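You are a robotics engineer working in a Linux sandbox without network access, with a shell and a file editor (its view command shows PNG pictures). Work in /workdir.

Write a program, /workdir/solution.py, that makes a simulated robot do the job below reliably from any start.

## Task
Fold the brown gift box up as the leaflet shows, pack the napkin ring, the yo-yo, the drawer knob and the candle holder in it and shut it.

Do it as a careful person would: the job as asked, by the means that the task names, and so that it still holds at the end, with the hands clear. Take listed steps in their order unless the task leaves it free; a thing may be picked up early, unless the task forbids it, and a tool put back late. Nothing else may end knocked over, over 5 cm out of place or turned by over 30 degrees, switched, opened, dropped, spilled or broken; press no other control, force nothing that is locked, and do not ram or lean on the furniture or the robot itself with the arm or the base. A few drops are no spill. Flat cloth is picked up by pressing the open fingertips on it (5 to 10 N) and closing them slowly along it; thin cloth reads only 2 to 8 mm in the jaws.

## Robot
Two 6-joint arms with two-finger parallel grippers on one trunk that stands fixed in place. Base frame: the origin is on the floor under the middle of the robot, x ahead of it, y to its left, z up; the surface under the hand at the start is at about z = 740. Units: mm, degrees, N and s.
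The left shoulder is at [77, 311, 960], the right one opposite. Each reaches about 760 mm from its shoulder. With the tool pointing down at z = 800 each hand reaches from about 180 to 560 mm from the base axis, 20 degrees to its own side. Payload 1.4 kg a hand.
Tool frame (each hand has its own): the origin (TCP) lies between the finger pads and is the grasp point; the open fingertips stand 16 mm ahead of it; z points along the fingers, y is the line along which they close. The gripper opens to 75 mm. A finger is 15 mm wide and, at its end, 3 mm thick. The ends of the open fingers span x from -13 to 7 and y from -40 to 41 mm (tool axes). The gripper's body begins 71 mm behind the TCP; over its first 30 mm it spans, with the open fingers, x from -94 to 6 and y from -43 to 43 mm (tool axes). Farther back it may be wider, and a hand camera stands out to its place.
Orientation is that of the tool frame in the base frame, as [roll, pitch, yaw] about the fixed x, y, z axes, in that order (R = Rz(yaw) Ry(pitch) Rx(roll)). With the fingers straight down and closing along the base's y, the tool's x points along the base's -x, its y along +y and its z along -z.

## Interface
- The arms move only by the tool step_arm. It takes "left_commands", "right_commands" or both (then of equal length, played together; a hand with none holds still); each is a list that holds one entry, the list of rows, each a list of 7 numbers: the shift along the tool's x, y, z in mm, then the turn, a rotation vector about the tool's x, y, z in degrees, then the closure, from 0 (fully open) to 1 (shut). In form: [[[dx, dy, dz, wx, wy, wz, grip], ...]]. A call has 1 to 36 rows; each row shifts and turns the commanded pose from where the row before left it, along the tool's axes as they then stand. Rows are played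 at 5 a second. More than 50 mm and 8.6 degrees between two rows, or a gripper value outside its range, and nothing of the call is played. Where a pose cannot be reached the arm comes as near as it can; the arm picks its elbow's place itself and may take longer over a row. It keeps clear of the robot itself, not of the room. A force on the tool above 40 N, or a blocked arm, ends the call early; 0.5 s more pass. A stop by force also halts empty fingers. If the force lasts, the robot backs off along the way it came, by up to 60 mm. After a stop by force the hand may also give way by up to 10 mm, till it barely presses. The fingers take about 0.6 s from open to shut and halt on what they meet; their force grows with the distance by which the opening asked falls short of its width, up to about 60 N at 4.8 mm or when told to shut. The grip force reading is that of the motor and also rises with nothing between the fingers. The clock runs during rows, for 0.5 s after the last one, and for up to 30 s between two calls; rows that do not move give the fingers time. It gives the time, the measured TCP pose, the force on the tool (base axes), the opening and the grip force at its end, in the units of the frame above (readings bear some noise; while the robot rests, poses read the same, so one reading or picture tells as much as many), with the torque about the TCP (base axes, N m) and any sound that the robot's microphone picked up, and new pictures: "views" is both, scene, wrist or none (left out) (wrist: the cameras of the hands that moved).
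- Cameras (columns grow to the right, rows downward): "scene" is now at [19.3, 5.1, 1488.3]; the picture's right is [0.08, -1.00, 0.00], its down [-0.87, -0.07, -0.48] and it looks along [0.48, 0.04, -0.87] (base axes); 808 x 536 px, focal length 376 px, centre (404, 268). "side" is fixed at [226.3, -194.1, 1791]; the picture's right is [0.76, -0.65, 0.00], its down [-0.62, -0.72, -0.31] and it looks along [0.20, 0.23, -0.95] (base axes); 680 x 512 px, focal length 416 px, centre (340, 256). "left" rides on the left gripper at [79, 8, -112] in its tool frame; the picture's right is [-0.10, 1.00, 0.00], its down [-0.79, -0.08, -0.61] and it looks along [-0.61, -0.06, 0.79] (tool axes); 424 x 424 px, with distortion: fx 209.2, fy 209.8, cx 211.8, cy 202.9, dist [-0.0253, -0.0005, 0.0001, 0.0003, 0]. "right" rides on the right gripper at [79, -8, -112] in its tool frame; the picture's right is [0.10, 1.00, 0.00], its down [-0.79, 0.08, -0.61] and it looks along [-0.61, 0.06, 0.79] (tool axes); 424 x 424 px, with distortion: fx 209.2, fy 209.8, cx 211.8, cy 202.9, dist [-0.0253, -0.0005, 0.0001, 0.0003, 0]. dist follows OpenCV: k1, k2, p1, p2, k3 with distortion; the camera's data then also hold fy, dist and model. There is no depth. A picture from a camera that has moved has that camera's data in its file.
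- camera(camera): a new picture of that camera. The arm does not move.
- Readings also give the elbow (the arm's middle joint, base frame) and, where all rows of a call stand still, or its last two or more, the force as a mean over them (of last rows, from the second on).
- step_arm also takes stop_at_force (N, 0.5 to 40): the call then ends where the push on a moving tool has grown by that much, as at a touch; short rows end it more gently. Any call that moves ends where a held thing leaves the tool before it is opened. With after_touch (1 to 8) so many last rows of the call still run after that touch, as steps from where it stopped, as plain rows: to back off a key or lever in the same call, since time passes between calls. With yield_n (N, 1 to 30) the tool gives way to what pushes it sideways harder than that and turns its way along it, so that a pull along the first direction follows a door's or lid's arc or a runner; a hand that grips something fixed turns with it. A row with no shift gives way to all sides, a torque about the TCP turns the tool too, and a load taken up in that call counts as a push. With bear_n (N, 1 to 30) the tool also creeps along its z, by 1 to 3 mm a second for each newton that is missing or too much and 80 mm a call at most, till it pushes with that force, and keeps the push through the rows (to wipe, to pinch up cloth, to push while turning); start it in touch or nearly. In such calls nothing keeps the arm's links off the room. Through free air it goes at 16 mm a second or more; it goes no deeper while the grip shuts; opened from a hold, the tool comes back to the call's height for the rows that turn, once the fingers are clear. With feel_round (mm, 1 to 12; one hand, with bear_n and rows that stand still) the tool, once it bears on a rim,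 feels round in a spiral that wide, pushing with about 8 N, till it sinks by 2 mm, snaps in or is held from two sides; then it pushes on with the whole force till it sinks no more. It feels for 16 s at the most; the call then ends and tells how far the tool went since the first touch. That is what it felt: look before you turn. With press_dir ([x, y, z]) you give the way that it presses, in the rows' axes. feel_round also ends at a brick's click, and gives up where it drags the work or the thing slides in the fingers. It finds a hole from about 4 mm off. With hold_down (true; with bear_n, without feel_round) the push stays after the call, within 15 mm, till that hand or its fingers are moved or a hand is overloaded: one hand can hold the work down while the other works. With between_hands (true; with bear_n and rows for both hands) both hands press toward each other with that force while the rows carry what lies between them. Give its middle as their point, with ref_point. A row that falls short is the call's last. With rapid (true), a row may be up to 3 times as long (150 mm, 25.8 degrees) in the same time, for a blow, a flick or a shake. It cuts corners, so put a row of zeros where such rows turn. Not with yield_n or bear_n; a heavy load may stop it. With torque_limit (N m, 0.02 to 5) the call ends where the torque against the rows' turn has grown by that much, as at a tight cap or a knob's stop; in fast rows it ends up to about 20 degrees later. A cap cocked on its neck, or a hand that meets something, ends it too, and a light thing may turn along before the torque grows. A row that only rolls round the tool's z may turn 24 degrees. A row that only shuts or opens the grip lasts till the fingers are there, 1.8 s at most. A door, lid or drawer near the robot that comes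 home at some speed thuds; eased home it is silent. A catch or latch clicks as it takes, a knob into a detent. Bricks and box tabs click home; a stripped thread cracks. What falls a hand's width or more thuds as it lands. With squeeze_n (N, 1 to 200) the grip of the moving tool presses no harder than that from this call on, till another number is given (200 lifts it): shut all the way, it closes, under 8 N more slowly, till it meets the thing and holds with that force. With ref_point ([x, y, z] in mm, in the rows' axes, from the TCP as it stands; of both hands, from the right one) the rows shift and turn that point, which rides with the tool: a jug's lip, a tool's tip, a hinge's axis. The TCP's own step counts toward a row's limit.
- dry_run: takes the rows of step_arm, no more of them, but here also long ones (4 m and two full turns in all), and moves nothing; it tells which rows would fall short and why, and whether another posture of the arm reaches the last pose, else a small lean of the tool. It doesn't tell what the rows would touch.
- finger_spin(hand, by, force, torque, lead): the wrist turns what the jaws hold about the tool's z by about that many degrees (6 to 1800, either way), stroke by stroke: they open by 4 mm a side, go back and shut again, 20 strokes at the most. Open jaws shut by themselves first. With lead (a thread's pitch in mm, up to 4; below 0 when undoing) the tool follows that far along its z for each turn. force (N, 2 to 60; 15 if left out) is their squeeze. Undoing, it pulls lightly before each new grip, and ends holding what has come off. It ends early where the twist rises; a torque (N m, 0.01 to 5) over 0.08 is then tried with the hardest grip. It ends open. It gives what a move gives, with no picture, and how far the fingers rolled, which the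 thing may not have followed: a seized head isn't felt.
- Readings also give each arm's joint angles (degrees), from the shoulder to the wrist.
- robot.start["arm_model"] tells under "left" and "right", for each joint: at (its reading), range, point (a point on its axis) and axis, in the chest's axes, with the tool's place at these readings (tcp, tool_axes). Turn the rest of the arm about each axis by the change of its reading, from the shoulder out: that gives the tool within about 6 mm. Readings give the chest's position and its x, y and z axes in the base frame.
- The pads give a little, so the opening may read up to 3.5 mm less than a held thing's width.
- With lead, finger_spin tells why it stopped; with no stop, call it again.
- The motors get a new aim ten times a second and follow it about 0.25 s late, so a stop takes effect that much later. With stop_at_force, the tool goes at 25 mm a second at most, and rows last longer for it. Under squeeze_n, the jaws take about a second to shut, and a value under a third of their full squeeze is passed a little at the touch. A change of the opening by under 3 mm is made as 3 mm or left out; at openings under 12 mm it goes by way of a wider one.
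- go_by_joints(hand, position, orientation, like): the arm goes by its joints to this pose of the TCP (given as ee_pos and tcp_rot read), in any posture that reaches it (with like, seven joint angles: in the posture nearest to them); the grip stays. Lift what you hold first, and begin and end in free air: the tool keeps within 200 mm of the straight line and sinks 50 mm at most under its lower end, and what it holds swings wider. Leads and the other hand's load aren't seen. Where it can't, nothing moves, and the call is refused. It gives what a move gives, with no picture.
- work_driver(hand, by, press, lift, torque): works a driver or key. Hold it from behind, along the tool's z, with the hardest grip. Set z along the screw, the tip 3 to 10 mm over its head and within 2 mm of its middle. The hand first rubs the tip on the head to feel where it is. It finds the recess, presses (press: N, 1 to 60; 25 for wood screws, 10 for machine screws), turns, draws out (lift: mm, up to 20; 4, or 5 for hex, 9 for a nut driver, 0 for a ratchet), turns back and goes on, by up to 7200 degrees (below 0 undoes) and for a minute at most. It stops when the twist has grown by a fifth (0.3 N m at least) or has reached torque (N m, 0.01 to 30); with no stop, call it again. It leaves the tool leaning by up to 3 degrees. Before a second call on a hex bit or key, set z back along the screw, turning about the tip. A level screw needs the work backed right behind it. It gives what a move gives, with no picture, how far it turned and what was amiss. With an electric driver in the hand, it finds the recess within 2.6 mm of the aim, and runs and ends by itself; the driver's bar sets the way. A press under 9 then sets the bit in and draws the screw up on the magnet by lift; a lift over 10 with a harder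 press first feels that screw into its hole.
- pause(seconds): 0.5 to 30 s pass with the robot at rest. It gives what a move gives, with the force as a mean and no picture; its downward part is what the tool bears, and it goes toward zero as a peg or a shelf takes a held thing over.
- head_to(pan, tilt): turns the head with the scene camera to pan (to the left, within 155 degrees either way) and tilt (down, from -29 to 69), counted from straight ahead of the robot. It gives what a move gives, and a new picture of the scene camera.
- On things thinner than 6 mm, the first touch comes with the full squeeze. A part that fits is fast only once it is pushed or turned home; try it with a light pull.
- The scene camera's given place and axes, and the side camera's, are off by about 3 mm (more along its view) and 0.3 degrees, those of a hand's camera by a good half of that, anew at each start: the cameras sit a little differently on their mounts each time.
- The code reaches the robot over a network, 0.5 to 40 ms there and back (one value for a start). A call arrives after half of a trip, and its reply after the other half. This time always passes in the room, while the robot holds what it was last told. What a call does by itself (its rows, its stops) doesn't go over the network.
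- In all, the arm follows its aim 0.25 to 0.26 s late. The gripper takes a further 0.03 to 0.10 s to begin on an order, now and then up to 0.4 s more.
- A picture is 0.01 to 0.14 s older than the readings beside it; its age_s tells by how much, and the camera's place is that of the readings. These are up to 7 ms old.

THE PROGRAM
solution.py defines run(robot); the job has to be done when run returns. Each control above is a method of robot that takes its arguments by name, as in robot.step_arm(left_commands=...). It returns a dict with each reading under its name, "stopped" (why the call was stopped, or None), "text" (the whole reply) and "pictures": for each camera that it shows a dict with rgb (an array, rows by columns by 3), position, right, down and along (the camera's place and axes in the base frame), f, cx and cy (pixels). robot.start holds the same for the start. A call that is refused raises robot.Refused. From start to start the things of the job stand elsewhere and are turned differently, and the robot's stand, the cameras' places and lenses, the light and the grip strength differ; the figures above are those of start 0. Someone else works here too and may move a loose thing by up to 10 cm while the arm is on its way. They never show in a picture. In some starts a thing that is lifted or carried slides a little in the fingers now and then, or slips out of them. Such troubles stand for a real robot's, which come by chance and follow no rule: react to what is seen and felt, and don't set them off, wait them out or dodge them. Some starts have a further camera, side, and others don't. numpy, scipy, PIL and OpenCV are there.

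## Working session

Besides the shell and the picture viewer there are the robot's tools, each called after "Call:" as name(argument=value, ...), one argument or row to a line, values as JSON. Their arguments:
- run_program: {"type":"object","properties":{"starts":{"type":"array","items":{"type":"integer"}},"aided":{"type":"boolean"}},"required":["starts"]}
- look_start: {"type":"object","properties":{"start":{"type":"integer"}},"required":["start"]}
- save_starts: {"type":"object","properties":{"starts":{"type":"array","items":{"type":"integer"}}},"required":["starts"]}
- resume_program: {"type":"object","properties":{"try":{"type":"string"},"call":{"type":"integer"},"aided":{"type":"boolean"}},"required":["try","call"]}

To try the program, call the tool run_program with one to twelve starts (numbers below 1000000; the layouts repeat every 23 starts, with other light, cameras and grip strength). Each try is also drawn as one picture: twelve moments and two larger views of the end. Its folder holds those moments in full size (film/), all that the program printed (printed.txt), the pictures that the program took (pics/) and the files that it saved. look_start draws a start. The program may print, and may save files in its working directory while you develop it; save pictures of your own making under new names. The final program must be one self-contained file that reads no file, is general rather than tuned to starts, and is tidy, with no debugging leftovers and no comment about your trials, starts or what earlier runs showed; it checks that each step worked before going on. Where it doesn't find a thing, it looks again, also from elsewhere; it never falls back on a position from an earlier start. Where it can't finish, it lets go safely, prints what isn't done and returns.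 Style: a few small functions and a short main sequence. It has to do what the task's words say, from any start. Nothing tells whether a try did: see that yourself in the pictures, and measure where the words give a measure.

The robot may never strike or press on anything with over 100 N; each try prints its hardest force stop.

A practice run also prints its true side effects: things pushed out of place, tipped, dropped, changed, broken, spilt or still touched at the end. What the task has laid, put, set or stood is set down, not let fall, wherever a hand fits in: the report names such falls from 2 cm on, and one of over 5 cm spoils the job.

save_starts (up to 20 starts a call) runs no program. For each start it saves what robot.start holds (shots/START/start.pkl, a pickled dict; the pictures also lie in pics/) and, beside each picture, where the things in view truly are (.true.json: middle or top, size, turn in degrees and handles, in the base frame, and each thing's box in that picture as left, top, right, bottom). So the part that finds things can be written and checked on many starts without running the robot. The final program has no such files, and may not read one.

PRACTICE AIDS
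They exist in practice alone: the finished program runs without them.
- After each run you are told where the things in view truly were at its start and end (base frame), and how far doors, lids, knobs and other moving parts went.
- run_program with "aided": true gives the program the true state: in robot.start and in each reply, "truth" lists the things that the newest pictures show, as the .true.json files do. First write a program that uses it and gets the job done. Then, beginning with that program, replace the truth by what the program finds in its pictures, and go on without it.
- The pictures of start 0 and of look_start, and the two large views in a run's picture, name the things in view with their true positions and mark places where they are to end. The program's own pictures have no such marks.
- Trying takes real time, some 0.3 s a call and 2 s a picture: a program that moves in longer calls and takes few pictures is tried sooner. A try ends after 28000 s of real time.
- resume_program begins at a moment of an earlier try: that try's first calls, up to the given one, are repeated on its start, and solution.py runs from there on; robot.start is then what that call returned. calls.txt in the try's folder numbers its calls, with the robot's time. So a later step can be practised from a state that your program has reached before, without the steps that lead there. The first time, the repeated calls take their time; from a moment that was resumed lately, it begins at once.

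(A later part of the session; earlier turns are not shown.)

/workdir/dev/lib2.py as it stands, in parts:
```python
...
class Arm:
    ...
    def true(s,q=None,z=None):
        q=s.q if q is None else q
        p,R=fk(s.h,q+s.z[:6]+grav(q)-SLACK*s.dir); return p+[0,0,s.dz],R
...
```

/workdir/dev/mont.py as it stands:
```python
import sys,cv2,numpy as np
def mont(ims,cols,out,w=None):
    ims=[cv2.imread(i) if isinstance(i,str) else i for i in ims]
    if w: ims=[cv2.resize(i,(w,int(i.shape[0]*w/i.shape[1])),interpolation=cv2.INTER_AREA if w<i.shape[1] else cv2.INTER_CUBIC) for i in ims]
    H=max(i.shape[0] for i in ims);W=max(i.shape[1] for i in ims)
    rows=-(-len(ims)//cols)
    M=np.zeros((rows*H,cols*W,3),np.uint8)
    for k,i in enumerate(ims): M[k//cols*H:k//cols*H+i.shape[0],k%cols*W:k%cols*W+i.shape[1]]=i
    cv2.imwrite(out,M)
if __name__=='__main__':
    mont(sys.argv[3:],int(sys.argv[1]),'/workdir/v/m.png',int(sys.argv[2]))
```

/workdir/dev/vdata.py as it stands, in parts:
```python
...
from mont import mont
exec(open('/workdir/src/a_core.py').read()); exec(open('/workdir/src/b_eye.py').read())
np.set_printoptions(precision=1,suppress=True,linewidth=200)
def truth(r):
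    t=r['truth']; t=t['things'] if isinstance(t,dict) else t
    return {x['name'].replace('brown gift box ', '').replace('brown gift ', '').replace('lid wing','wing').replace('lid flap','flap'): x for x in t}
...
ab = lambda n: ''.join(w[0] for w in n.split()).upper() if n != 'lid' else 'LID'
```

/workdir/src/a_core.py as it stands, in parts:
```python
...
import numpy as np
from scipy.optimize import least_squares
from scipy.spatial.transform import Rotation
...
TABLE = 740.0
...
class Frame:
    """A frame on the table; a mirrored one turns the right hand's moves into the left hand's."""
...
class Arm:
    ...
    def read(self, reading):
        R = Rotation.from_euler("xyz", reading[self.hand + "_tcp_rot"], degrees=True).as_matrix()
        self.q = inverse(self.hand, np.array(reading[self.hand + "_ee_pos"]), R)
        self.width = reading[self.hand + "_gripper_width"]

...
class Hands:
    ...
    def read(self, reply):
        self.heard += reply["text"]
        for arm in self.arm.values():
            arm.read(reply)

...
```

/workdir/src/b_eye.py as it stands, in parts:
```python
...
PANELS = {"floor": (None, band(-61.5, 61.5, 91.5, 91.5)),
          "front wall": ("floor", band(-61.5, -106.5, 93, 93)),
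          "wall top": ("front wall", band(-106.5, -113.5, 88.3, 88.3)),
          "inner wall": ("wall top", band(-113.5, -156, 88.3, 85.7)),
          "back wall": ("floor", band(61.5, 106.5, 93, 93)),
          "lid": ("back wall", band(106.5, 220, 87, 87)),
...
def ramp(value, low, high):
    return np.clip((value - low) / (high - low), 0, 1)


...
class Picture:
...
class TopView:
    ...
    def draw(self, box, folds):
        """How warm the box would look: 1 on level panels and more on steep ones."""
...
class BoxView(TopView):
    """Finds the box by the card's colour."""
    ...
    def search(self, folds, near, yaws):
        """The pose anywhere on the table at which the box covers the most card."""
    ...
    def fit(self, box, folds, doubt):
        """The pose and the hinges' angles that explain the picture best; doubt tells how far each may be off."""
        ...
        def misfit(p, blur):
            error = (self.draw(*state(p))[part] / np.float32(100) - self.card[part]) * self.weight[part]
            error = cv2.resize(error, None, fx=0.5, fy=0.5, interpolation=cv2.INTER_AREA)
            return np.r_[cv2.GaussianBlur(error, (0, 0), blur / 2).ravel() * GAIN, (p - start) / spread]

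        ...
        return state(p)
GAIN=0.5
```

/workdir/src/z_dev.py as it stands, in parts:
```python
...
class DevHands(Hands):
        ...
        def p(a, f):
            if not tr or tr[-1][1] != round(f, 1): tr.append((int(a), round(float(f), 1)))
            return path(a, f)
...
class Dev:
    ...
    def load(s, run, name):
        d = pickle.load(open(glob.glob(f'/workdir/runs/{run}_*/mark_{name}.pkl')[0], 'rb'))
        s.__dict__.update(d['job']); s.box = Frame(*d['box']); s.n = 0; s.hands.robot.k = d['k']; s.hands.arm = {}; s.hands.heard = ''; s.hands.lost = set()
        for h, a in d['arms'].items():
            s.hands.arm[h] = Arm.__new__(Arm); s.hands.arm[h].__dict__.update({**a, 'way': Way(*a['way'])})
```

View /workdir/v/m.png

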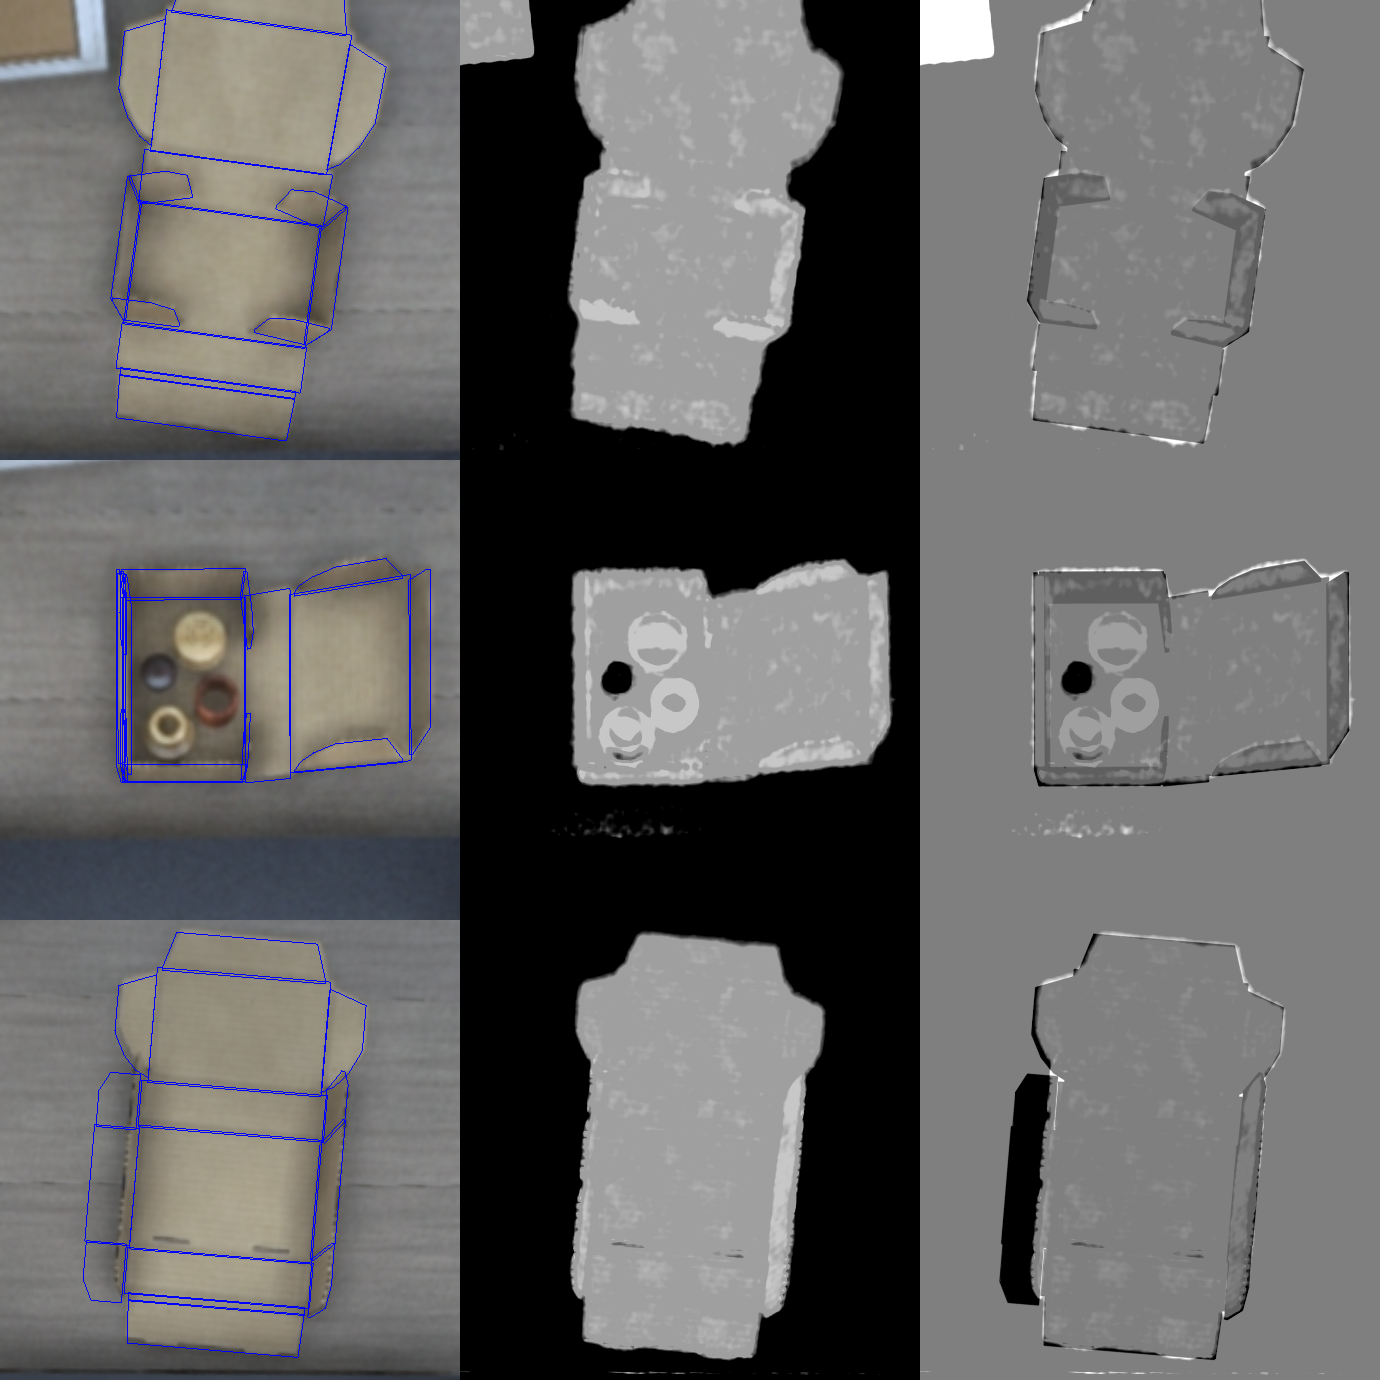

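```bash
cd /workdir && python3 - <<'E'
s=open('src/b_eye.py').read()
s=s.replace("GAIN=0.5\n","").replace(".ravel() * GAIN",".ravel() / 2")
s+='''

def disc(outer, inner=-1):
    r = np.hypot(*np.mgrid[-outer:outer + 1, -outer:outer + 1])
    kernel = ((inner < r) & (r <= outer)).astype("f4")
    return kernel / kernel.sum()


class ThingView(TopView):
    """Finds the small round things on the table."""

    def __init__(self, picture, box, folds, low=(120, -620), high=(800, 560)):
        super().__init__(picture, low, high, 14)
        light = self.colour[..., 2]
        usual = cv2.medianBlur(np.clip(128 + 100 * light * (self.grey < 0.5), 0, 255).astype("u1"), 101)
        self.light = light - (usual - np.float32(128)) / 100
        self.odd = np.maximum(ramp(self.warm, 0.1, 0.2), ramp(abs(self.light), 0.18, 0.32)).astype("f4")
        self.taken = np.maximum(cv2.blur(self.grey, (13, 13)) > 0.8, cv2.dilate(self.draw(box, folds), disc(4) > 0) > 50)

    def blobs(self):
        odd = self.odd * ~self.taken
        score = cv2.filter2D(odd, -1, disc(17)) - cv2.filter2D(np.maximum(odd, 0.5 * self.taken), -1, disc(44, 36))
        out = []
        while score.max() > 0.3:
            _, best, _, (x, y) = cv2.minMaxLoc(score)
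            cv2.circle(score, (x, y), 40, 0, -1)
            rows, columns = np.indices(odd.shape)
            for _ in range(5):
                weight = odd * (np.hypot(columns - x, rows - y) < 34)
                x, y = (weight * columns).sum() / weight.sum(), (weight * rows).sum() / weight.sum()
            r = np.hypot(columns - x, rows - y)
            out.append((best, self.low + (x, y), np.r_[np.median(self.colour[r < 17], 0)[:2], np.percentile(self.light[r < 17], (10, 50, 90)), np.sqrt(weight.sum() / np.pi)]))
        return out
'''
s=s.replace("disc(4) > 0) > 50)","np.ones((9, 9))) > 50)")
open('src/b_eye.py','w').write(s)
E
cat > dev/v8.py <<'E'
exec(open('/workdir/dev/vdata.py').read())
np.set_printoptions(precision=2)
N=['napkin ring','yo-yo','drawer knob','candle holder']; flat={n:0 for n in PANELS if n!='floor'}
S={n:[] for n in N}; ims=[]
for k in range(23):
    s=pickle.load(open(f'shots/{k}/start.pkl','rb')); p=Picture(s['pictures']['scene'])
    T={}
    for f in glob.glob(f'shots/{k}/pics/*.true.json'): T.update(truth({'truth':json.load(open(f))}))
    vis=truth({'truth':json.load(open(glob.glob(f'shots/{k}/pics/*scene.true.json')[0]))})
    v=BoxView(p); b=v.search(flat,(480,-40),range(0,360,5)); b,_=v.fit(b,flat,{}); bias=b.origin[:2]-T['box']['centre'][:2]
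    t0=time.time(); v=ThingView(p,b,flat); B=v.blobs(); got=set(); fp=[]
    for best,xy,feat in B:
        n=min(N,key=lambda n:np.linalg.norm(xy-T[n]['centre'][:2])); e=xy-T[n]['centre'][:2]-bias
        if np.linalg.norm(e)<25: S[n].append(np.r_[best,e,feat]); got.add(n)
        else: fp.append((best,xy,feat))
    print(k,f'{time.time()-t0:.1f}s','miss',[n for n in N if n in vis and n not in got],*[f'\n    {b:.2f} {xy.round()} {f}' for b,xy,f in fp if b>.45],len(fp))
    ims.append(cv2.cvtColor(cv2.resize((v.odd*(1-.6*v.taken)*255).astype('u1').T[::-1,::-1],None,fx=.37,fy=.37,interpolation=cv2.INTER_AREA),cv2.COLOR_GRAY2BGR))
for n in N: print(n,len(S[n])); print(np.percentile(S[n],[0,15,50,85,100],axis=0))
mont(ims[:16],4,'v/m.png')
E
python3 dev/v8.py
```

```text
0 1.6s miss [] 
    0.70 [212. 290.] [-0.02 -0.06 -0.51 -0.44 -0.37 29.12] 
    0.70 [ 215. -283.] [-0.03 -0.06 -0.66 -0.56 -0.49 29.63] 
    0.55 [717. 521.] [ 0.11  0.23 -0.02  0.01  0.04 32.06] 
    0.51 [663. 469.] [-0.08 -0.09  0.26  0.48  0.53 25.13] 
    0.47 [207. 465.] [-0.07 -0.08 -0.65 -0.34 -0.22 24.28] 11
1 2.0s miss [] 
    0.67 [543. 398.] [-0.09 -0.09  0.33  0.49  0.55 23.14] 
    0.66 [ 518. -455.] [-0.07 -0.1  -1.05 -0.98 -0.71 25.08] 
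    0.49 [ 199. -217.] [-0.   -0.01 -0.66 -0.5  -0.32 24.28] 
    0.48 [194. 266.] [ 0.    0.01 -0.84 -0.43 -0.27 23.37] 
    0.48 [194. 213.] [ 0.    0.01 -0.75 -0.41 -0.27 22.81] 
    0.47 [ 479. -498.] [-0.06 -0.1  -1.33 -1.2  -0.35 18.6 ] 
    0.47 [193. 365.] [ 0.    0.   -0.83 -0.37 -0.24 22.62] 
    0.46 [194. 315.] [-0.01  0.01 -0.88 -0.39 -0.27 23.3 ] 
    0.46 [428. 133.] [-0.04 -0.08 -0.96 -0.64 -0.15 21.81] 
    0.45 [ 391. -610.] [-0.03 -0.06 -0.84 -0.67  0.05 12.66] 15
2 3.2s miss [] 
    0.84 [388. 551.] [-0.01 -0.06 -0.91 -0.74  0.11 18.47] 
    0.79 [641. 440.] [-0.09 -0.09  0.41  0.49  0.52 28.97] 
    0.78 [543. 551.] [-0.02 -0.04 -0.8  -0.47  0.03 17.51] 
    0.77 [459. 551.] [-0.   -0.01 -1.62 -1.36  0.05 18.83] 
    0.73 [422. 551.] [-0.   -0.02 -1.31 -1.03  0.07 18.85] 
    0.66 [672. 332.] [-0.09 -0.09  0.39  0.48  0.5  31.11] 
    0.57 [259. 550.] [-0.01 -0.04 -0.36 -0.23  0.07 13.07] 
    0.57 [712. 402.] [ 0.11  0.22 -0.02 -0.01  0.01 32.33] 
    0.57 [641. 419.] [-0.09 -0.09  0.38  0.48  0.51 26.55] 
    0.52 [ 203. -195.] [ 0.    0.01 -0.72 -0.38 -0.3  24.39] 
    0.51 [200. 183.] [ 0.01  0.01 -0.67 -0.38 -0.29 23.84] 
    0.49 [200.  91.] [ 0.    0.   -0.69 -0.41 -0.29 23.82] 
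    0.49 [737.  86.] [ 0.04  0.09 -0.15 -0.    0.53 31.58] 
    0.49 [ 202. -237.] [ 0.    0.   -0.66 -0.41 -0.28 23.78] 
    0.48 [197. 340.] [ 0.    0.   -0.82 -0.36 -0.27 22.32] 
    0.48 [200. 147.] [ 0.    0.01 -0.72 -0.4  -0.27 23.99] 
    0.47 [718. 481.] [-0.08 -0.08  0.1   0.53  0.54 31.04] 
    0.46 [200.  45.] [-0.01 -0.01 -0.75 -0.4  -0.28 23.33] 
    0.45 [ 203. -148.] [ 0.    0.01 -0.66 -0.39 -0.26 24.87] 
    0.45 [705. 198.] [-0.08 -0.09  0.4   0.49  0.53 30.94] 34
3 1.9s miss ['napkin ring', 'drawer knob'] 
    0.70 [ 213. -316.] [-0.03 -0.05 -0.55 -0.48 -0.39 29.1 ] 
    0.69 [216. 253.] [-0.02 -0.07 -0.6  -0.54 -0.48 29.86] 
    0.58 [215. 434.] [-0.05 -0.08 -0.66 -0.42 -0.31 27.57] 
    0.53 [ 437. -360.] [-0.06 -0.1  -0.89 -0.84 -0.42 27.38] 13
4 3.3s miss [] 
    0.55 [591. 360.] [-0.09 -0.09  0.39  0.49  0.51 28.48] 
    0.54 [ 503. -403.] [-0.07 -0.1  -0.97 -0.94 -0.62 22.32] 
    0.51 [200.  99.] [-0.    0.01 -0.71 -0.45 -0.3  24.3 ] 
    0.49 [200.  50.] [-0.    0.   -0.91 -0.43 -0.27 24.5 ] 
    0.48 [ 199. -280.] [ 0.   -0.   -0.87 -0.38 -0.28 22.8 ] 
    0.47 [198. 140.] [ 0.    0.   -0.73 -0.43 -0.29 23.51] 
    0.46 [ 469. -442.] [-0.04 -0.11 -1.24 -1.16 -0.44 18.75] 
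    0.46 [198. 241.] [ 0.01  0.01 -0.82 -0.38 -0.27 23.27] 
    0.45 [ 199. -204.] [-0.    0.01 -0.73 -0.38 -0.28 23.43] 24
5 2.3s miss [] 
    0.69 [570. 538.] [-0.09 -0.09  0.39  0.46  0.49 24.24] 
    0.57 [193. 314.] [-0.01 -0.   -0.84 -0.41 -0.3  25.15] 
    0.53 [ 193. -255.] [-0.01 -0.   -0.75 -0.48 -0.3  24.34] 
    0.52 [192. 343.] [-0.01 -0.   -0.83 -0.43 -0.29 24.67] 
    0.52 [694. 177.] [-0.08 -0.09 -0.12  0.52  0.56 31.44] 
    0.50 [ 192. -345.] [-0.01 -0.01 -0.72 -0.39 -0.27 23.32] 
    0.50 [ 193. -113.] [-0.01 -0.01 -0.66 -0.5  -0.3  23.86] 
    0.49 [ 192. -208.] [-0.01 -0.01 -0.69 -0.47 -0.28 23.8 ] 
    0.48 [190. 168.] [-0.   -0.   -0.72 -0.56 -0.26 21.34] 
    0.46 [ 192. -313.] [-0.01 -0.01 -0.78 -0.42 -0.27 23.59] 
    0.45 [644. 529.] [ 0.12  0.22 -0.09 -0.08 -0.07 30.81] 
    0.45 [482. 290.] [-0.06 -0.11 -0.83 -0.71 -0.05 17.59] 22
6 1.0s miss [] 
    0.71 [ 213. -315.] [-0.04 -0.07 -0.53 -0.47 -0.41 29.53] 
    0.69 [211. 247.] [-0.02 -0.08 -0.56 -0.5  -0.45 29.99] 5
7 1.4s miss ['yo-yo'] 
    0.72 [ 407. -416.] [-0.05 -0.08 -1.06 -1.   -0.72 23.89] 
    0.71 [ 253. -366.] [-0.04 -0.07 -0.55 -0.49 -0.31 25.12] 
    0.64 [783. 374.] [ 0.11  0.22 -0.02 -0.01 -0.   25.8 ] 
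    0.54 [775. 448.] [-0.08 -0.08 -0.02  0.52  0.63 25.01] 
    0.53 [215. 347.] [-0.04 -0.07 -0.61 -0.52 -0.32 27.85] 
    0.53 [259. 241.] [-0.03 -0.08 -0.47 -0.37 -0.2  21.06] 
    0.50 [233. 373.] [-0.05 -0.07 -0.49 -0.36 -0.26 26.84] 
    0.49 [785. 397.] [ 0.1   0.21 -0.    0.01  0.02 24.  ] 12
8 2.2s miss [] 
    0.63 [570. 455.] [-0.09 -0.09  0.39  0.47  0.51 31.41] 
    0.56 [724. 237.] [-0.09 -0.09  0.44  0.45  0.47 29.82] 
    0.52 [773. 240.] [-0.06 -0.06 -0.24  0.33  0.49 24.52] 
    0.51 [ 198. -253.] [-0.01 -0.   -0.78 -0.41 -0.29 23.42] 
    0.51 [599. 177.] [-0.08 -0.09 -0.28  0.41  0.46 18.15] 
    0.50 [198. 208.] [-0.    0.   -0.73 -0.43 -0.28 24.01] 
    0.49 [613. 527.] [ 0.11  0.22 -0.03 -0.01  0.36 32.31] 
    0.49 [702. 503.] [-0.09 -0.09  0.49  0.5   0.51 32.06] 
    0.47 [ 197. -224.] [-0.01 -0.01 -0.75 -0.42 -0.26 23.05] 
    0.46 [ 455. -167.] [-0.07 -0.1  -0.97 -0.8  -0.73 21.75] 
    0.46 [199. 151.] [ 0.    0.   -0.73 -0.54 -0.36 24.78] 23
9 2.3s miss [] 
    0.85 [781. 546.] [-0.08 -0.09  0.11  0.57  0.59 17.56] 
    0.52 [757. 413.] [-0.09 -0.09  0.56  0.57  0.58 28.94] 
    0.51 [201. -34.] [ 0.    0.   -0.81 -0.4  -0.29 24.46] 
    0.51 [ 198. -240.] [-0.    0.   -0.77 -0.38 -0.28 23.68] 
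    0.50 [200. 142.] [ 0.    0.01 -0.78 -0.39 -0.29 23.92] 
    0.49 [715. 516.] [-0.08 -0.09 -0.31  0.58  0.59 27.92] 
    0.48 [200.  31.] [-0.01 -0.   -0.87 -0.46 -0.29 24.09] 
    0.48 [200.  81.] [-0.   -0.   -0.84 -0.39 -0.29 23.82] 24
10 2.9s miss [] 
    0.68 [559. 527.] [-0.07 -0.07  0.12  0.37  0.45 23.25] 
    0.60 [580. 489.] [-0.08 -0.09  0.48  0.54  0.57 31.25] 
    0.55 [624. 533.] [ 0.04  0.09  0.    0.08  0.6  30.5 ] 
    0.54 [206. 113.] [ 0.02  0.02 -0.67 -0.37 -0.3  24.72] 
    0.52 [637. 228.] [-0.08 -0.08 -0.08  0.5   0.55 31.16] 
    0.51 [206. -41.] [ 0.    0.02 -0.62 -0.4  -0.29 23.83] 
    0.51 [766. 267.] [-0.08 -0.08  0.57  0.58  0.59 31.88] 
    0.50 [ 339. -604.] [-0.03 -0.09 -0.63 -0.61 -0.57 25.78] 
    0.49 [ 206. -258.] [ 0.01  0.01 -0.71 -0.38 -0.27 23.93] 
    0.49 [ 205. -185.] [ 0.01  0.01 -0.64 -0.39 -0.29 23.35] 
    0.49 [206. -92.] [ 0.01  0.01 -0.62 -0.44 -0.28 23.45] 
    0.48 [204. 176.] [-0.    0.01 -0.64 -0.43 -0.27 23.68] 
    0.46 [203. 229.] [ 0.01  0.01 -0.68 -0.37 -0.27 23.13] 30
11 2.2s miss ['napkin ring'] 
    0.58 [569. 407.] [-0.09 -0.08  0.39  0.5   0.52 26.31] 
    0.52 [191. 253.] [ 0.    0.02 -0.68 -0.44 -0.32 26.26] 
    0.52 [701. 113.] [-0.04 -0.06 -1.29 -0.6  -0.28 22.91] 
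    0.52 [189. 304.] [ 0.    0.01 -0.88 -0.47 -0.3  24.98] 
    0.50 [ 191. -263.] [-0.    0.   -0.79 -0.47 -0.28 23.88] 
    0.50 [190.  72.] [ 0.01  0.02 -0.67 -0.49 -0.31 24.43] 
    0.49 [ 191. -239.] [-0.   -0.01 -0.71 -0.43 -0.26 24.16] 
    0.46 [187. 358.] [-0.01  0.01 -0.85 -0.42 -0.26 22.92] 18
12 2.1s miss [] 
    0.73 [606. 524.] [-0.08 -0.09  0.44  0.54  0.59 26.78] 
    0.60 [494. 295.] [-0.06 -0.09 -1.08 -0.85 -0.5  21.61] 
    0.56 [669. 490.] [ 0.11  0.22  0.04  0.06  0.08 27.71] 
    0.56 [203. 356.] [ 0.    0.   -0.8  -0.42 -0.29 24.76] 
    0.55 [633. 434.] [-0.08 -0.09  0.42  0.52  0.54 31.47] 
    0.53 [ 204. -212.] [-0.01  0.   -0.73 -0.46 -0.3  24.82] 
    0.53 [ 202. -267.] [-0.01  0.   -0.83 -0.43 -0.3  24.43] 
    0.51 [204. -97.] [-0.   -0.01 -0.71 -0.52 -0.31 24.96] 
    0.46 [204. 322.] [ 0.    0.   -0.71 -0.44 -0.29 25.69] 21
13 1.9s miss [] 
    0.76 [ 339. -615.] [-0.   -0.02 -1.51 -0.48  0.02 11.68] 
    0.73 [275. 507.] [-0.07 -0.08 -0.45 -0.32 -0.24 24.69] 
    0.70 [215. 194.] [-0.02 -0.07 -0.58 -0.52 -0.46 29.5 ] 
    0.62 [216. 387.] [-0.05 -0.08 -0.66 -0.43 -0.34 29.03] 
    0.59 [728. 356.] [ 0.12  0.21 -0.01  0.    0.03 31.55] 
    0.59 [ 214. -375.] [-0.03 -0.06 -0.53 -0.45 -0.39 28.14] 
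    0.54 [ 412. -540.] [-0.06 -0.11 -0.98 -0.93 -0.52 20.37] 
    0.52 [214. 363.] [-0.04 -0.07 -0.69 -0.45 -0.34 30.58] 
    0.47 [734. 388.] [ 0.11  0.22  0.    0.03  0.05 31.15] 19
14 2.0s miss [] 
    0.72 [787. 552.] [-0.05 -0.03  0.02  0.16  0.46  9.49] 
    0.61 [ 778. -428.] [-0.03 -0.05 -1.3  -0.76 -0.03 17.79] 
    0.57 [ 486. -410.] [-0.05 -0.09 -1.04 -0.98 -0.7  27.63] 
    0.53 [199. 209.] [ 0.01  0.01 -0.73 -0.43 -0.3  24.54] 
    0.49 [197. 265.] [ 0.    0.01 -0.83 -0.42 -0.29 23.99] 
    0.49 [197. 303.] [-0.    0.01 -0.87 -0.39 -0.28 23.78] 
    0.49 [196. 352.] [ 0.    0.01 -0.8  -0.37 -0.25 22.66] 
    0.48 [ 200. -132.] [ 0.    0.01 -0.65 -0.47 -0.3  24.53] 
    0.48 [ 200. -256.] [-0.   -0.01 -0.75 -0.42 -0.27 23.25] 
    0.47 [201.  17.] [-0.    0.01 -0.67 -0.51 -0.35 25.13] 
    0.45 [ 199. -221.] [-0.   -0.01 -0.71 -0.44 -0.27 23.09] 21
15 2.0s miss [] 
    0.73 [ 535. -437.] [-0.06 -0.09 -1.01 -0.96 -0.83 27.5 ] 
    0.71 [ 495. -484.] [-0.03 -0.09 -1.31 -1.22 -0.66 22.42] 
    0.56 [ 545. -443.] [-0.05 -0.08 -1.07 -1.   -0.92 28.4 ] 
    0.52 [201.  33.] [ 0.    0.02 -0.84 -0.46 -0.3  24.86] 
    0.51 [ 200. -282.] [ 0.01 -0.   -0.93 -0.42 -0.31 23.45] 
    0.51 [201. 103.] [ 0.    0.01 -0.68 -0.47 -0.29 24.8 ] 
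    0.50 [200. 145.] [ 0.01  0.01 -0.98 -0.44 -0.31 24.66] 
    0.50 [199. 195.] [ 0.01  0.02 -0.8  -0.41 -0.29 24.44] 
    0.49 [595. 301.] [-0.08 -0.08 -0.38  0.38  0.5  23.  ] 
    0.48 [ 507. -297.] [-0.04 -0.08 -0.82 -0.65  0.   17.16] 
    0.47 [ 202. -191.] [ 0.01  0.01 -0.76 -0.56 -0.36 25.45] 
    0.47 [198. 245.] [ 0.01  0.01 -0.78 -0.39 -0.28 23.81] 20
16 0.8s miss ['drawer knob'] 
    0.70 [ 214. -264.] [-0.03 -0.06 -0.55 -0.48 -0.42 28.63] 
    0.69 [218. 310.] [-0.03 -0.07 -0.5  -0.42 -0.39 28.99] 
    0.46 [497. 313.] [-0.06 -0.08 -0.77 -0.73 -0.   17.59] 5
17 1.4s miss [] 
    0.50 [202. 167.] [ 0.01  0.01 -0.76 -0.41 -0.29 24.34] 
    0.49 [203. 111.] [ 0.    0.01 -0.92 -0.48 -0.31 25.06] 
    0.49 [ 200. -164.] [ 0.    0.   -0.72 -0.42 -0.28 22.67] 
    0.48 [201. 206.] [ 0.01  0.   -0.77 -0.38 -0.29 23.85] 
    0.47 [ 199. -240.] [ 0.01  0.   -0.76 -0.33 -0.28 22.47] 13
18 2.4s miss [] 
    0.76 [515. 505.] [-0.08 -0.08  0.47  0.56  0.58 25.83] 
    0.58 [549. 414.] [-0.08 -0.09  0.43  0.52  0.55 31.39] 
    0.56 [ 197. -283.] [-0.01 -0.   -0.84 -0.47 -0.31 23.98] 
    0.55 [201. 263.] [-0.    0.   -0.79 -0.39 -0.3  24.92] 
    0.54 [576. 472.] [ 0.12  0.22  0.    0.02  0.03 25.26] 
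    0.53 [199. -53.] [-0.   -0.01 -0.63 -0.44 -0.3  23.86] 
    0.50 [199. 196.] [-0.    0.   -0.73 -0.48 -0.28 23.9 ] 
    0.50 [199. 320.] [-0.01 -0.   -0.9  -0.4  -0.28 24.03] 
    0.47 [198. -88.] [-0.   -0.   -0.64 -0.48 -0.29 23.56] 23
19 2.2s miss [] 
    0.69 [535. 486.] [-0.09 -0.09  0.38  0.47  0.52 23.12] 
    0.60 [ 454. -309.] [-0.04 -0.09 -1.18 -0.86 -0.66 25.47] 
    0.56 [196. 243.] [ 0.01  0.   -0.62 -0.43 -0.32 25.63] 
    0.54 [ 195. -287.] [-0.    0.   -0.83 -0.46 -0.29 23.7 ] 
    0.51 [566. 393.] [-0.08 -0.09  0.38  0.47  0.49 31.74] 
    0.50 [195. 104.] [ 0.    0.01 -0.71 -0.49 -0.3  24.41] 
    0.50 [196. 194.] [ 0.01  0.02 -0.71 -0.44 -0.29 24.89] 
    0.50 [194. 314.] [-0.    0.01 -0.91 -0.43 -0.29 23.95] 
    0.49 [ 482. -311.] [-0.04 -0.07 -0.97 -0.89 -0.65 24.73] 19
20 2.0s miss ['drawer knob'] 
    0.53 [479. 314.] [-0.06 -0.09 -0.93 -0.86 -0.25 25.32] 
    0.52 [202. 173.] [-0.01  0.01 -0.86 -0.46 -0.3  25.07] 
    0.52 [201. -63.] [ 0.    0.   -0.85 -0.39 -0.29 24.36] 
    0.52 [202. 119.] [ 0.    0.01 -0.71 -0.45 -0.31 25.33] 
    0.48 [ 200. -270.] [-0.    0.   -0.86 -0.39 -0.27 24.  ] 
    0.48 [ 200. -128.] [ 0.    0.01 -0.77 -0.4  -0.29 23.59] 
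    0.47 [ 199. -185.] [ 0.    0.   -0.77 -0.39 -0.28 23.18] 
    0.46 [ 200. -306.] [-0.   -0.   -0.86 -0.37 -0.26 23.55] 19
21 1.4s miss ['napkin ring'] 
    0.76 [ 382. -450.] [-0.05 -0.09 -0.97 -0.91 -0.71 24.61] 
    0.71 [215. 200.] [-0.02 -0.06 -0.6  -0.52 -0.44 29.36] 
    0.69 [ 214. -374.] [-0.02 -0.06 -0.46 -0.41 -0.34 28.42] 
    0.57 [754. 361.] [ 0.1   0.22 -0.01  0.01  0.02 31.49] 
    0.53 [695. 399.] [-0.09 -0.09  0.4   0.51  0.53 20.65] 
    0.47 [212. 349.] [-0.03 -0.07 -0.58 -0.47 -0.41 29.59] 13
22 1.1s miss [] 
    0.69 [ 221. -321.] [-0.03 -0.06 -0.51 -0.46 -0.41 29.88] 
    0.69 [218. 253.] [-0.01 -0.06 -0.55 -0.48 -0.4  30.22] 
    0.53 [213. 423.] [-0.05 -0.07 -0.7  -0.37 -0.29 26.62] 7
napkin ring 23
[[  0.35 -13.94 -17.1    0.07  -0.01  -1.71  -0.89  -0.6   17.98]
 [  0.49  -1.98  -3.72   0.13   0.04  -1.35  -0.77  -0.52  26.25]
 [  1.     2.46  -0.97   0.28   0.08  -1.21  -0.71  -0.44  27.67]
 [  1.     4.48   2.48   0.33   0.11  -1.06  -0.62  -0.36  29.9 ]
 [  1.     6.9   18.24   0.37   0.14  -0.95  -0.37  -0.2   30.21]]
yo-yo 23
[[ 0.33 -6.96 -8.12 -0.03 -0.07 -0.93 -0.87  0.1  21.64]
 [ 0.59 -0.89 -5.05  0.06  0.18 -0.75  0.06  0.3  27.41]
 [ 0.96  1.43 -1.41  0.08  0.24  0.13  0.25  0.44 30.2 ]
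 [ 1.    4.36  3.98  0.09  0.25  0.21  0.33  0.53 31.14]
 [ 1.    5.18  9.43  0.09  0.26  0.27  0.38  0.6  32.72]]
drawer knob 20
[[ 0.38 -6.92 -1.78 -0.08 -0.13 -1.18 -1.02 -0.66 16.78]
 [ 0.59  3.51 -0.54  0.01 -0.08 -0.95 -0.77 -0.31 19.28]
 [ 0.84  5.43  1.39  0.05 -0.07 -0.88 -0.66 -0.12 20.38]
 [ 0.85  7.17  3.62  0.05 -0.06 -0.84 -0.63 -0.07 20.96]
 [ 1.    9.24 13.21  0.07 -0.05 -0.66 -0.4   0.05 24.89]]
candle holder 25
[[  0.3  -19.85 -12.03  -0.08  -0.13  -1.34  -0.7   -0.27  22.09]
 [  0.57  -5.56   1.48   0.07   0.16  -0.75  -0.12   0.23  27.02]
 [  0.99  -2.51   3.81   0.09   0.24  -0.52   0.07   0.33  27.99]
 [  1.     0.24   6.93   0.1    0.26  -0.39   0.14   0.43  29.82]
 [  1.     6.07  12.96   0.11   0.27  -0.35   0.22   0.46  30.9 ]]
```

View /workdir/v/m.png

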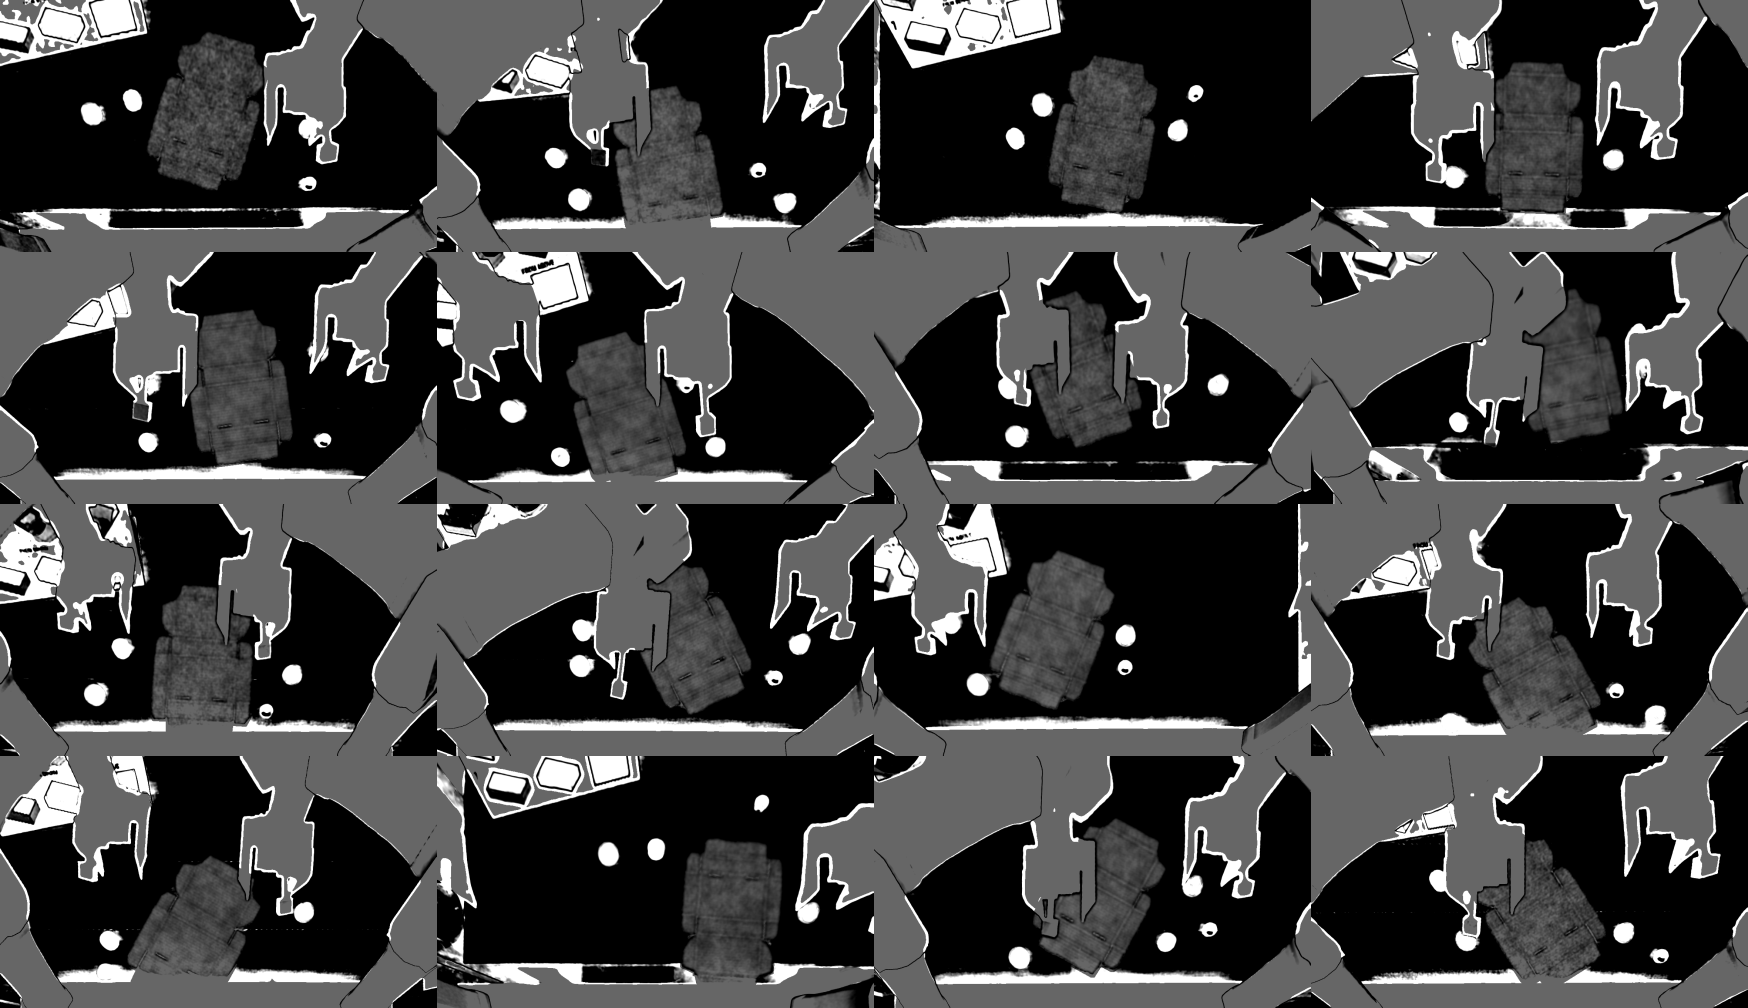

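```bash
cd /workdir && python3 - <<'E'
s=open('src/b_eye.py').read()
s=s[:s.index('def disc(outer')]
s+='''def disc(outer, inner=-1):
    r = np.hypot(*np.mgrid[-outer:outer + 1, -outer:outer + 1])
    kernel = ((inner < r) & (r <= outer)).astype("f4")
    return kernel / kernel.sum()


# A thing's height of middle, and its red, yellow, darkest and lightest against the table.
LOOKS = {"napkin ring": (15, 0.3, 0.09, -1.2, -0.45), "yo-yo": (15, 0.08, 0.24, 0.13, 0.44),
         "drawer knob": (19, 0.05, -0.07, -0.88, -0.12), "candle holder": (9, 0.09, 0.25, -0.5, 0.33)}


class ThingView(TopView):
    """Finds the small round things."""

    def __init__(self, picture, low=(140, -620), high=(800, 560)):
        super().__init__(picture, low, high, 14)
        light = self.colour[..., 2]
        usual = cv2.medianBlur(np.clip(128 + 100 * light * (self.grey < 0.5), 0, 255).astype("u1"), 101)
        self.light = light - (usual - np.float32(128)) / 100
        self.odd = np.maximum(ramp(self.warm, 0.1, 0.2), ramp(abs(self.light), 0.18, 0.32)).astype("f4")
        self.foreign = cv2.blur(self.grey, (13, 13)) > 0.8

    def on_table(self, box, folds):
        covered = self.foreign | (cv2.dilate(self.draw(box, folds), np.ones((9, 9))) > 50)
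        odd = self.odd * ~covered
        return self.name(odd, cv2.filter2D(odd, -1, disc(17)) - cv2.filter2D(np.maximum(odd, covered), -1, disc(44, 36)))

    def name(self, odd, score):
        """Where the things are that look most like the blobs with the best scores."""
        places, costs, index = [], [], np.indices(odd.shape, "f4")[::-1]
        while score.max() > 0.45 and len(places) < 10:
            _, best, _, (x, y) = cv2.minMaxLoc(score)
            cv2.circle(score, (x, y), 38, 0, -1)
            part, centre = np.s_[..., max(y - 50, 0):y + 50, max(x - 50, 0):x + 50], np.array([x, y])
            for _ in range(5):
                r = np.hypot(*(index[part] - centre[:, None, None]))
                weight = odd[part] * (r < 34)
                centre = (index[part] * weight).sum((1, 2)) / weight.sum()
            look = np.r_[np.median(self.colour[part[1:]][r < 17], 0)[:2], np.percentile(self.light[part][r < 17], (10, 90))]
            places.append(self.low + centre)
            costs.append([np.linalg.norm((look - known[1:]) / (0.06, 0.07, 0.3, 0.3)) + 5 * (1 - best) for known in LOOKS.values()])
        found = {}
        for blob, k in zip(*linear_sum_assignment(np.minimum(np.reshape(costs, (-1, 4)), 5))):
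            if costs[blob][k] < 5:
                name, (height, *_) = list(LOOKS.items())[k]
                share = (self.eye[2] - TABLE - height) / (self.eye[2] - self.height)
                found[name] = np.r_[self.eye[:2] + (places[blob] - self.eye[:2]) * share, TABLE]
                self.costs = {**getattr(self, "costs", {}), name: costs[blob][k]}
        return found
'''
open('src/b_eye.py','w').write(s)
s=open('src/a_core.py').read().replace("import least_squares","import least_squares, linear_sum_assignment");open('src/a_core.py','w').write(s)
E
cat > dev/v8.py <<'E'
exec(open('/workdir/dev/vdata.py').read())
np.set_printoptions(precision=0)
N=list(LOOKS); flat={n:0 for n in PANELS if n!='floor'}
for k in range(23):
    s=pickle.load(open(f'shots/{k}/start.pkl','rb')); p=Picture(s['pictures']['scene'])
    T={}
    for f in glob.glob(f'shots/{k}/pics/*.true.json'): T.update(truth({'truth':json.load(open(f))}))
    v=BoxView(p); b=v.search(flat,(480,-40),range(0,360,5)); b,_=v.fit(b,flat,{}); bias=b.origin[:2]-T['box']['centre'][:2]
    t0=time.time(); v=ThingView(p); F=v.on_table(b,flat)
    print(k,f'{time.time()-t0:.1f}s',*[f"{ab(n)} {F[n][:2]-T[n]['centre'][:2]-bias} {v.costs[n]:.1f}" if n in F else '-' for n in N])
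for f in sorted(glob.glob('runs/0[67][0-9]_*/snap*_[lr]*.pkl')):
    r=pickle.load(open(f,'rb')); T=truth(r); p=Picture(list(r['pictures'].values())[0])
    look=p.position-p.axes[:,2]*(p.position[2]-754)/p.axes[2,2]
    near=[n for n in N if n in T and np.linalg.norm(look-T[n]['centre'])<70 and p.position[2]>880]
    if not near or f<'runs/065': continue
    c=np.array(T[near[0]]['centre'][:2]); v=ThingView(p,c-150,c+150); F=v.on_table(Frame(*T['box']['centre'][:2],T['box']['yaw']) if 'box' in T else Frame(2000,0,0),flat)
    print(f[5:],near[0],*[f"{ab(n)} {F[n][:2]-T[n]['centre'][:2] if n in T else '??'} {v.costs[n]:.1f}" for n in F])
E
python3 dev/v8.py
```

```text
0 0.3s NR [0. 0.] 1.3 Y [-0. -0.] 0.3 DK [3. 0.] 0.9 CH [-0. -5.] 3.3
1 0.2s NR [-0. -2.] 0.5 Y [-1. -1.] 0.7 DK [3. 3.] 1.1 CH [2. 2.] 0.4
2 0.2s NR [ 1. -2.] 0.5 Y [-0. -1.] 0.1 DK [1. 3.] 1.0 CH [1. 1.] 0.4
3 0.2s - Y [4. 1.] 1.1 DK [-368.  519.] 4.0 CH [-2.  2.] 0.5
4 0.1s NR [ 3. -3.] 1.0 - DK [5. 4.] 1.1 CH [-89. 462.] 4.4
5 0.1s NR [ 2. -1.] 1.6 Y [ 2. -4.] 0.3 - CH [0. 0.] 0.8
6 0.1s NR [ 2. -1.] 3.0 Y [ 3. -2.] 0.4 DK [-217.  485.] 4.1 CH [2. 1.] 0.3
7 0.2s NR [ 4. -3.] 0.7 Y [306. 289.] 3.9 DK [-330.  -38.] 4.2 CH [299. 728.] 3.8
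8 0.2s NR [ 3. -4.] 0.6 Y [ 4. -3.] 0.6 DK [-3.  3.] 2.7 CH [-1.  0.] 0.2
9 0.1s NR [ 5. -7.] 1.2 Y [ 4. -3.] 0.2 DK [2. 6.] 0.9 CH [-1.  4.] 0.1
10 0.2s NR [-2. -3.] 3.3 Y [ 1. -2.] 0.3 DK [3. 0.] 1.1 CH [0. 0.] 0.3
11 0.2s - Y [-1. -3.] 3.6 DK [5. 4.] 1.0 CH [-2.  3.] 1.6
12 0.1s NR [ 3. -3.] 0.4 Y [ 1. -4.] 4.1 DK [295. 455.] 4.9 CH [-0.  3.] 0.7
13 0.2s NR [-3. -1.] 0.7 Y [-3. -1.] 0.3 DK [-5.  2.] 1.0 CH [2. 3.] 1.5
14 0.1s NR [ 4. -0.] 0.5 Y [ 1. -2.] 0.8 DK [4. 3.] 1.0 CH [3. 2.] 1.2
15 0.1s NR [2. 2.] 3.4 Y [-2.  1.] 1.6 DK [5. 3.] 1.3 CH [2. 0.] 0.4
16 0.1s NR [ 4. -4.] 0.5 Y [ -85. -673.] 1.8 DK [-182.  438.] 4.2 CH [ 87. 673.] 2.6
17 0.1s NR [2. 2.] 2.4 - DK [3. 5.] 1.0 CH [1. 3.] 0.3
18 0.2s - Y [-1.  5.] 3.8 DK [2. 3.] 3.7 CH [ 2. -0.] 0.6
19 0.2s NR [ 3. -1.] 0.4 - DK [ 5. -0.] 2.9 CH [2. 2.] 0.4
20 0.1s NR [ 2. -5.] 1.1 Y [ 3. -6.] 0.3 - CH [1. 1.] 0.6
21 0.1s - Y [ 3. -0.] 0.2 DK [3. 6.] 1.0 CH [187. 785.] 4.4
22 0.1s - Y [ 1. -5.] 1.3 DK [4. 5.] 0.9 CH [1. 0.] 3.3
065_start1/snap001_right.pkl drawer knob CH [2. 1.] 0.6 DK [ 3. -6.] 1.5
065_start1/snap004_left.pkl yo-yo Y [ 4. -2.] 0.4
066_start1/snap001_right.pkl drawer knob CH [2. 2.] 0.6 DK [ 4. -6.] 1.5
066_start1/snap004_left.pkl yo-yo Y [ 7. -3.] 0.4 NR [ 14. -10.] 3.0 DK [ 47. 461.] 4.2
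066_start1/snap007_left.pkl napkin ring NR [5. 1.] 1.3 CH [ 19. 804.] 2.9
066_start1/snap010_right.pkl drawer knob DK [7. 3.] 1.4 CH [-5.  5.] 2.8
069_start1/snap037_right.pkl candle holder CH [4. 0.] 0.6 DK [8. 3.] 2.0
069_start1/snap039_right.pkl candle holder
069_start1/snap041_left.pkl yo-yo Y [3. 8.] 0.6 NR [-2. 10.] 2.0
069_start1/snap045_left.pkl napkin ring NR [5. 2.] 1.9
069_start1/snap049_right.pkl drawer knob DK [6. 2.] 1.4
069_start1/snap051_right.pkl napkin ring
069_start1/snap054_right.pkl yo-yo
069_start1/snap055_right.pkl yo-yo
069_start1/snap056_right.pkl yo-yo
069_start1/snap057_right.pkl yo-yo
069_start1/snap058_right.pkl yo-yo
073_start1/snap016_right.pkl candle holder
073_start1/snap018_left.pkl yo-yo Y [4. 8.] 0.7 NR [-2. 10.] 2.2
073_start1/snap022_left.pkl napkin ring NR [5. 4.] 1.8
073_start1/snap026_right.pkl drawer knob DK [6. 2.] 1.4
073_start1/snap028_right.pkl napkin ring
073_start1/snap031_right.pkl yo-yo
073_start1/snap032_right.pkl yo-yo
073_start1/snap033_right.pkl drawer knob
073_start1/snap034_right.pkl drawer knob
073_start1/snap035_right.pkl drawer knob
074_start1/snap001_right.pkl drawer knob
074_start1/snap002_right.pkl yo-yo
074_start1/snap003_right.pkl yo-yo
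074_start1/snap004_right.pkl yo-yo
074_start1/snap005_right.pkl yo-yo
074_start1/snap006_right.pkl yo-yo
075_start12/snap001_right.pkl candle holder CH [-1.  4.] 0.5 DK [ 255. -156.] 4.6
075_start12/snap002_left.pkl napkin ring NR [2. 2.] 1.7 CH [-240.  696.] 3.0 DK [-17. 517.] 4.6
075_start12/snap003_right.pkl drawer knob
075_start13/snap001_left.pkl yo-yo Y [-1.  4.] 1.1 NR [ 4. 12.] 3.9 DK [-65. 345.] 4.8
075_start9/snap001_right.pkl candle holder CH [-2. -3.] 0.8 DK [  4. -11.] 3.6
075_start9/snap002_left.pkl napkin ring Y [-5.  3.] 0.5 NR [-8.  6.] 3.5 DK [ 89. 458.] 4.9
075_start9/snap003_left.pkl napkin ring NR [-3.  2.] 0.6 Y [-9. -2.] 1.5
075_start9/snap004_right.pkl drawer knob DK [ 3. -4.] 1.3
```

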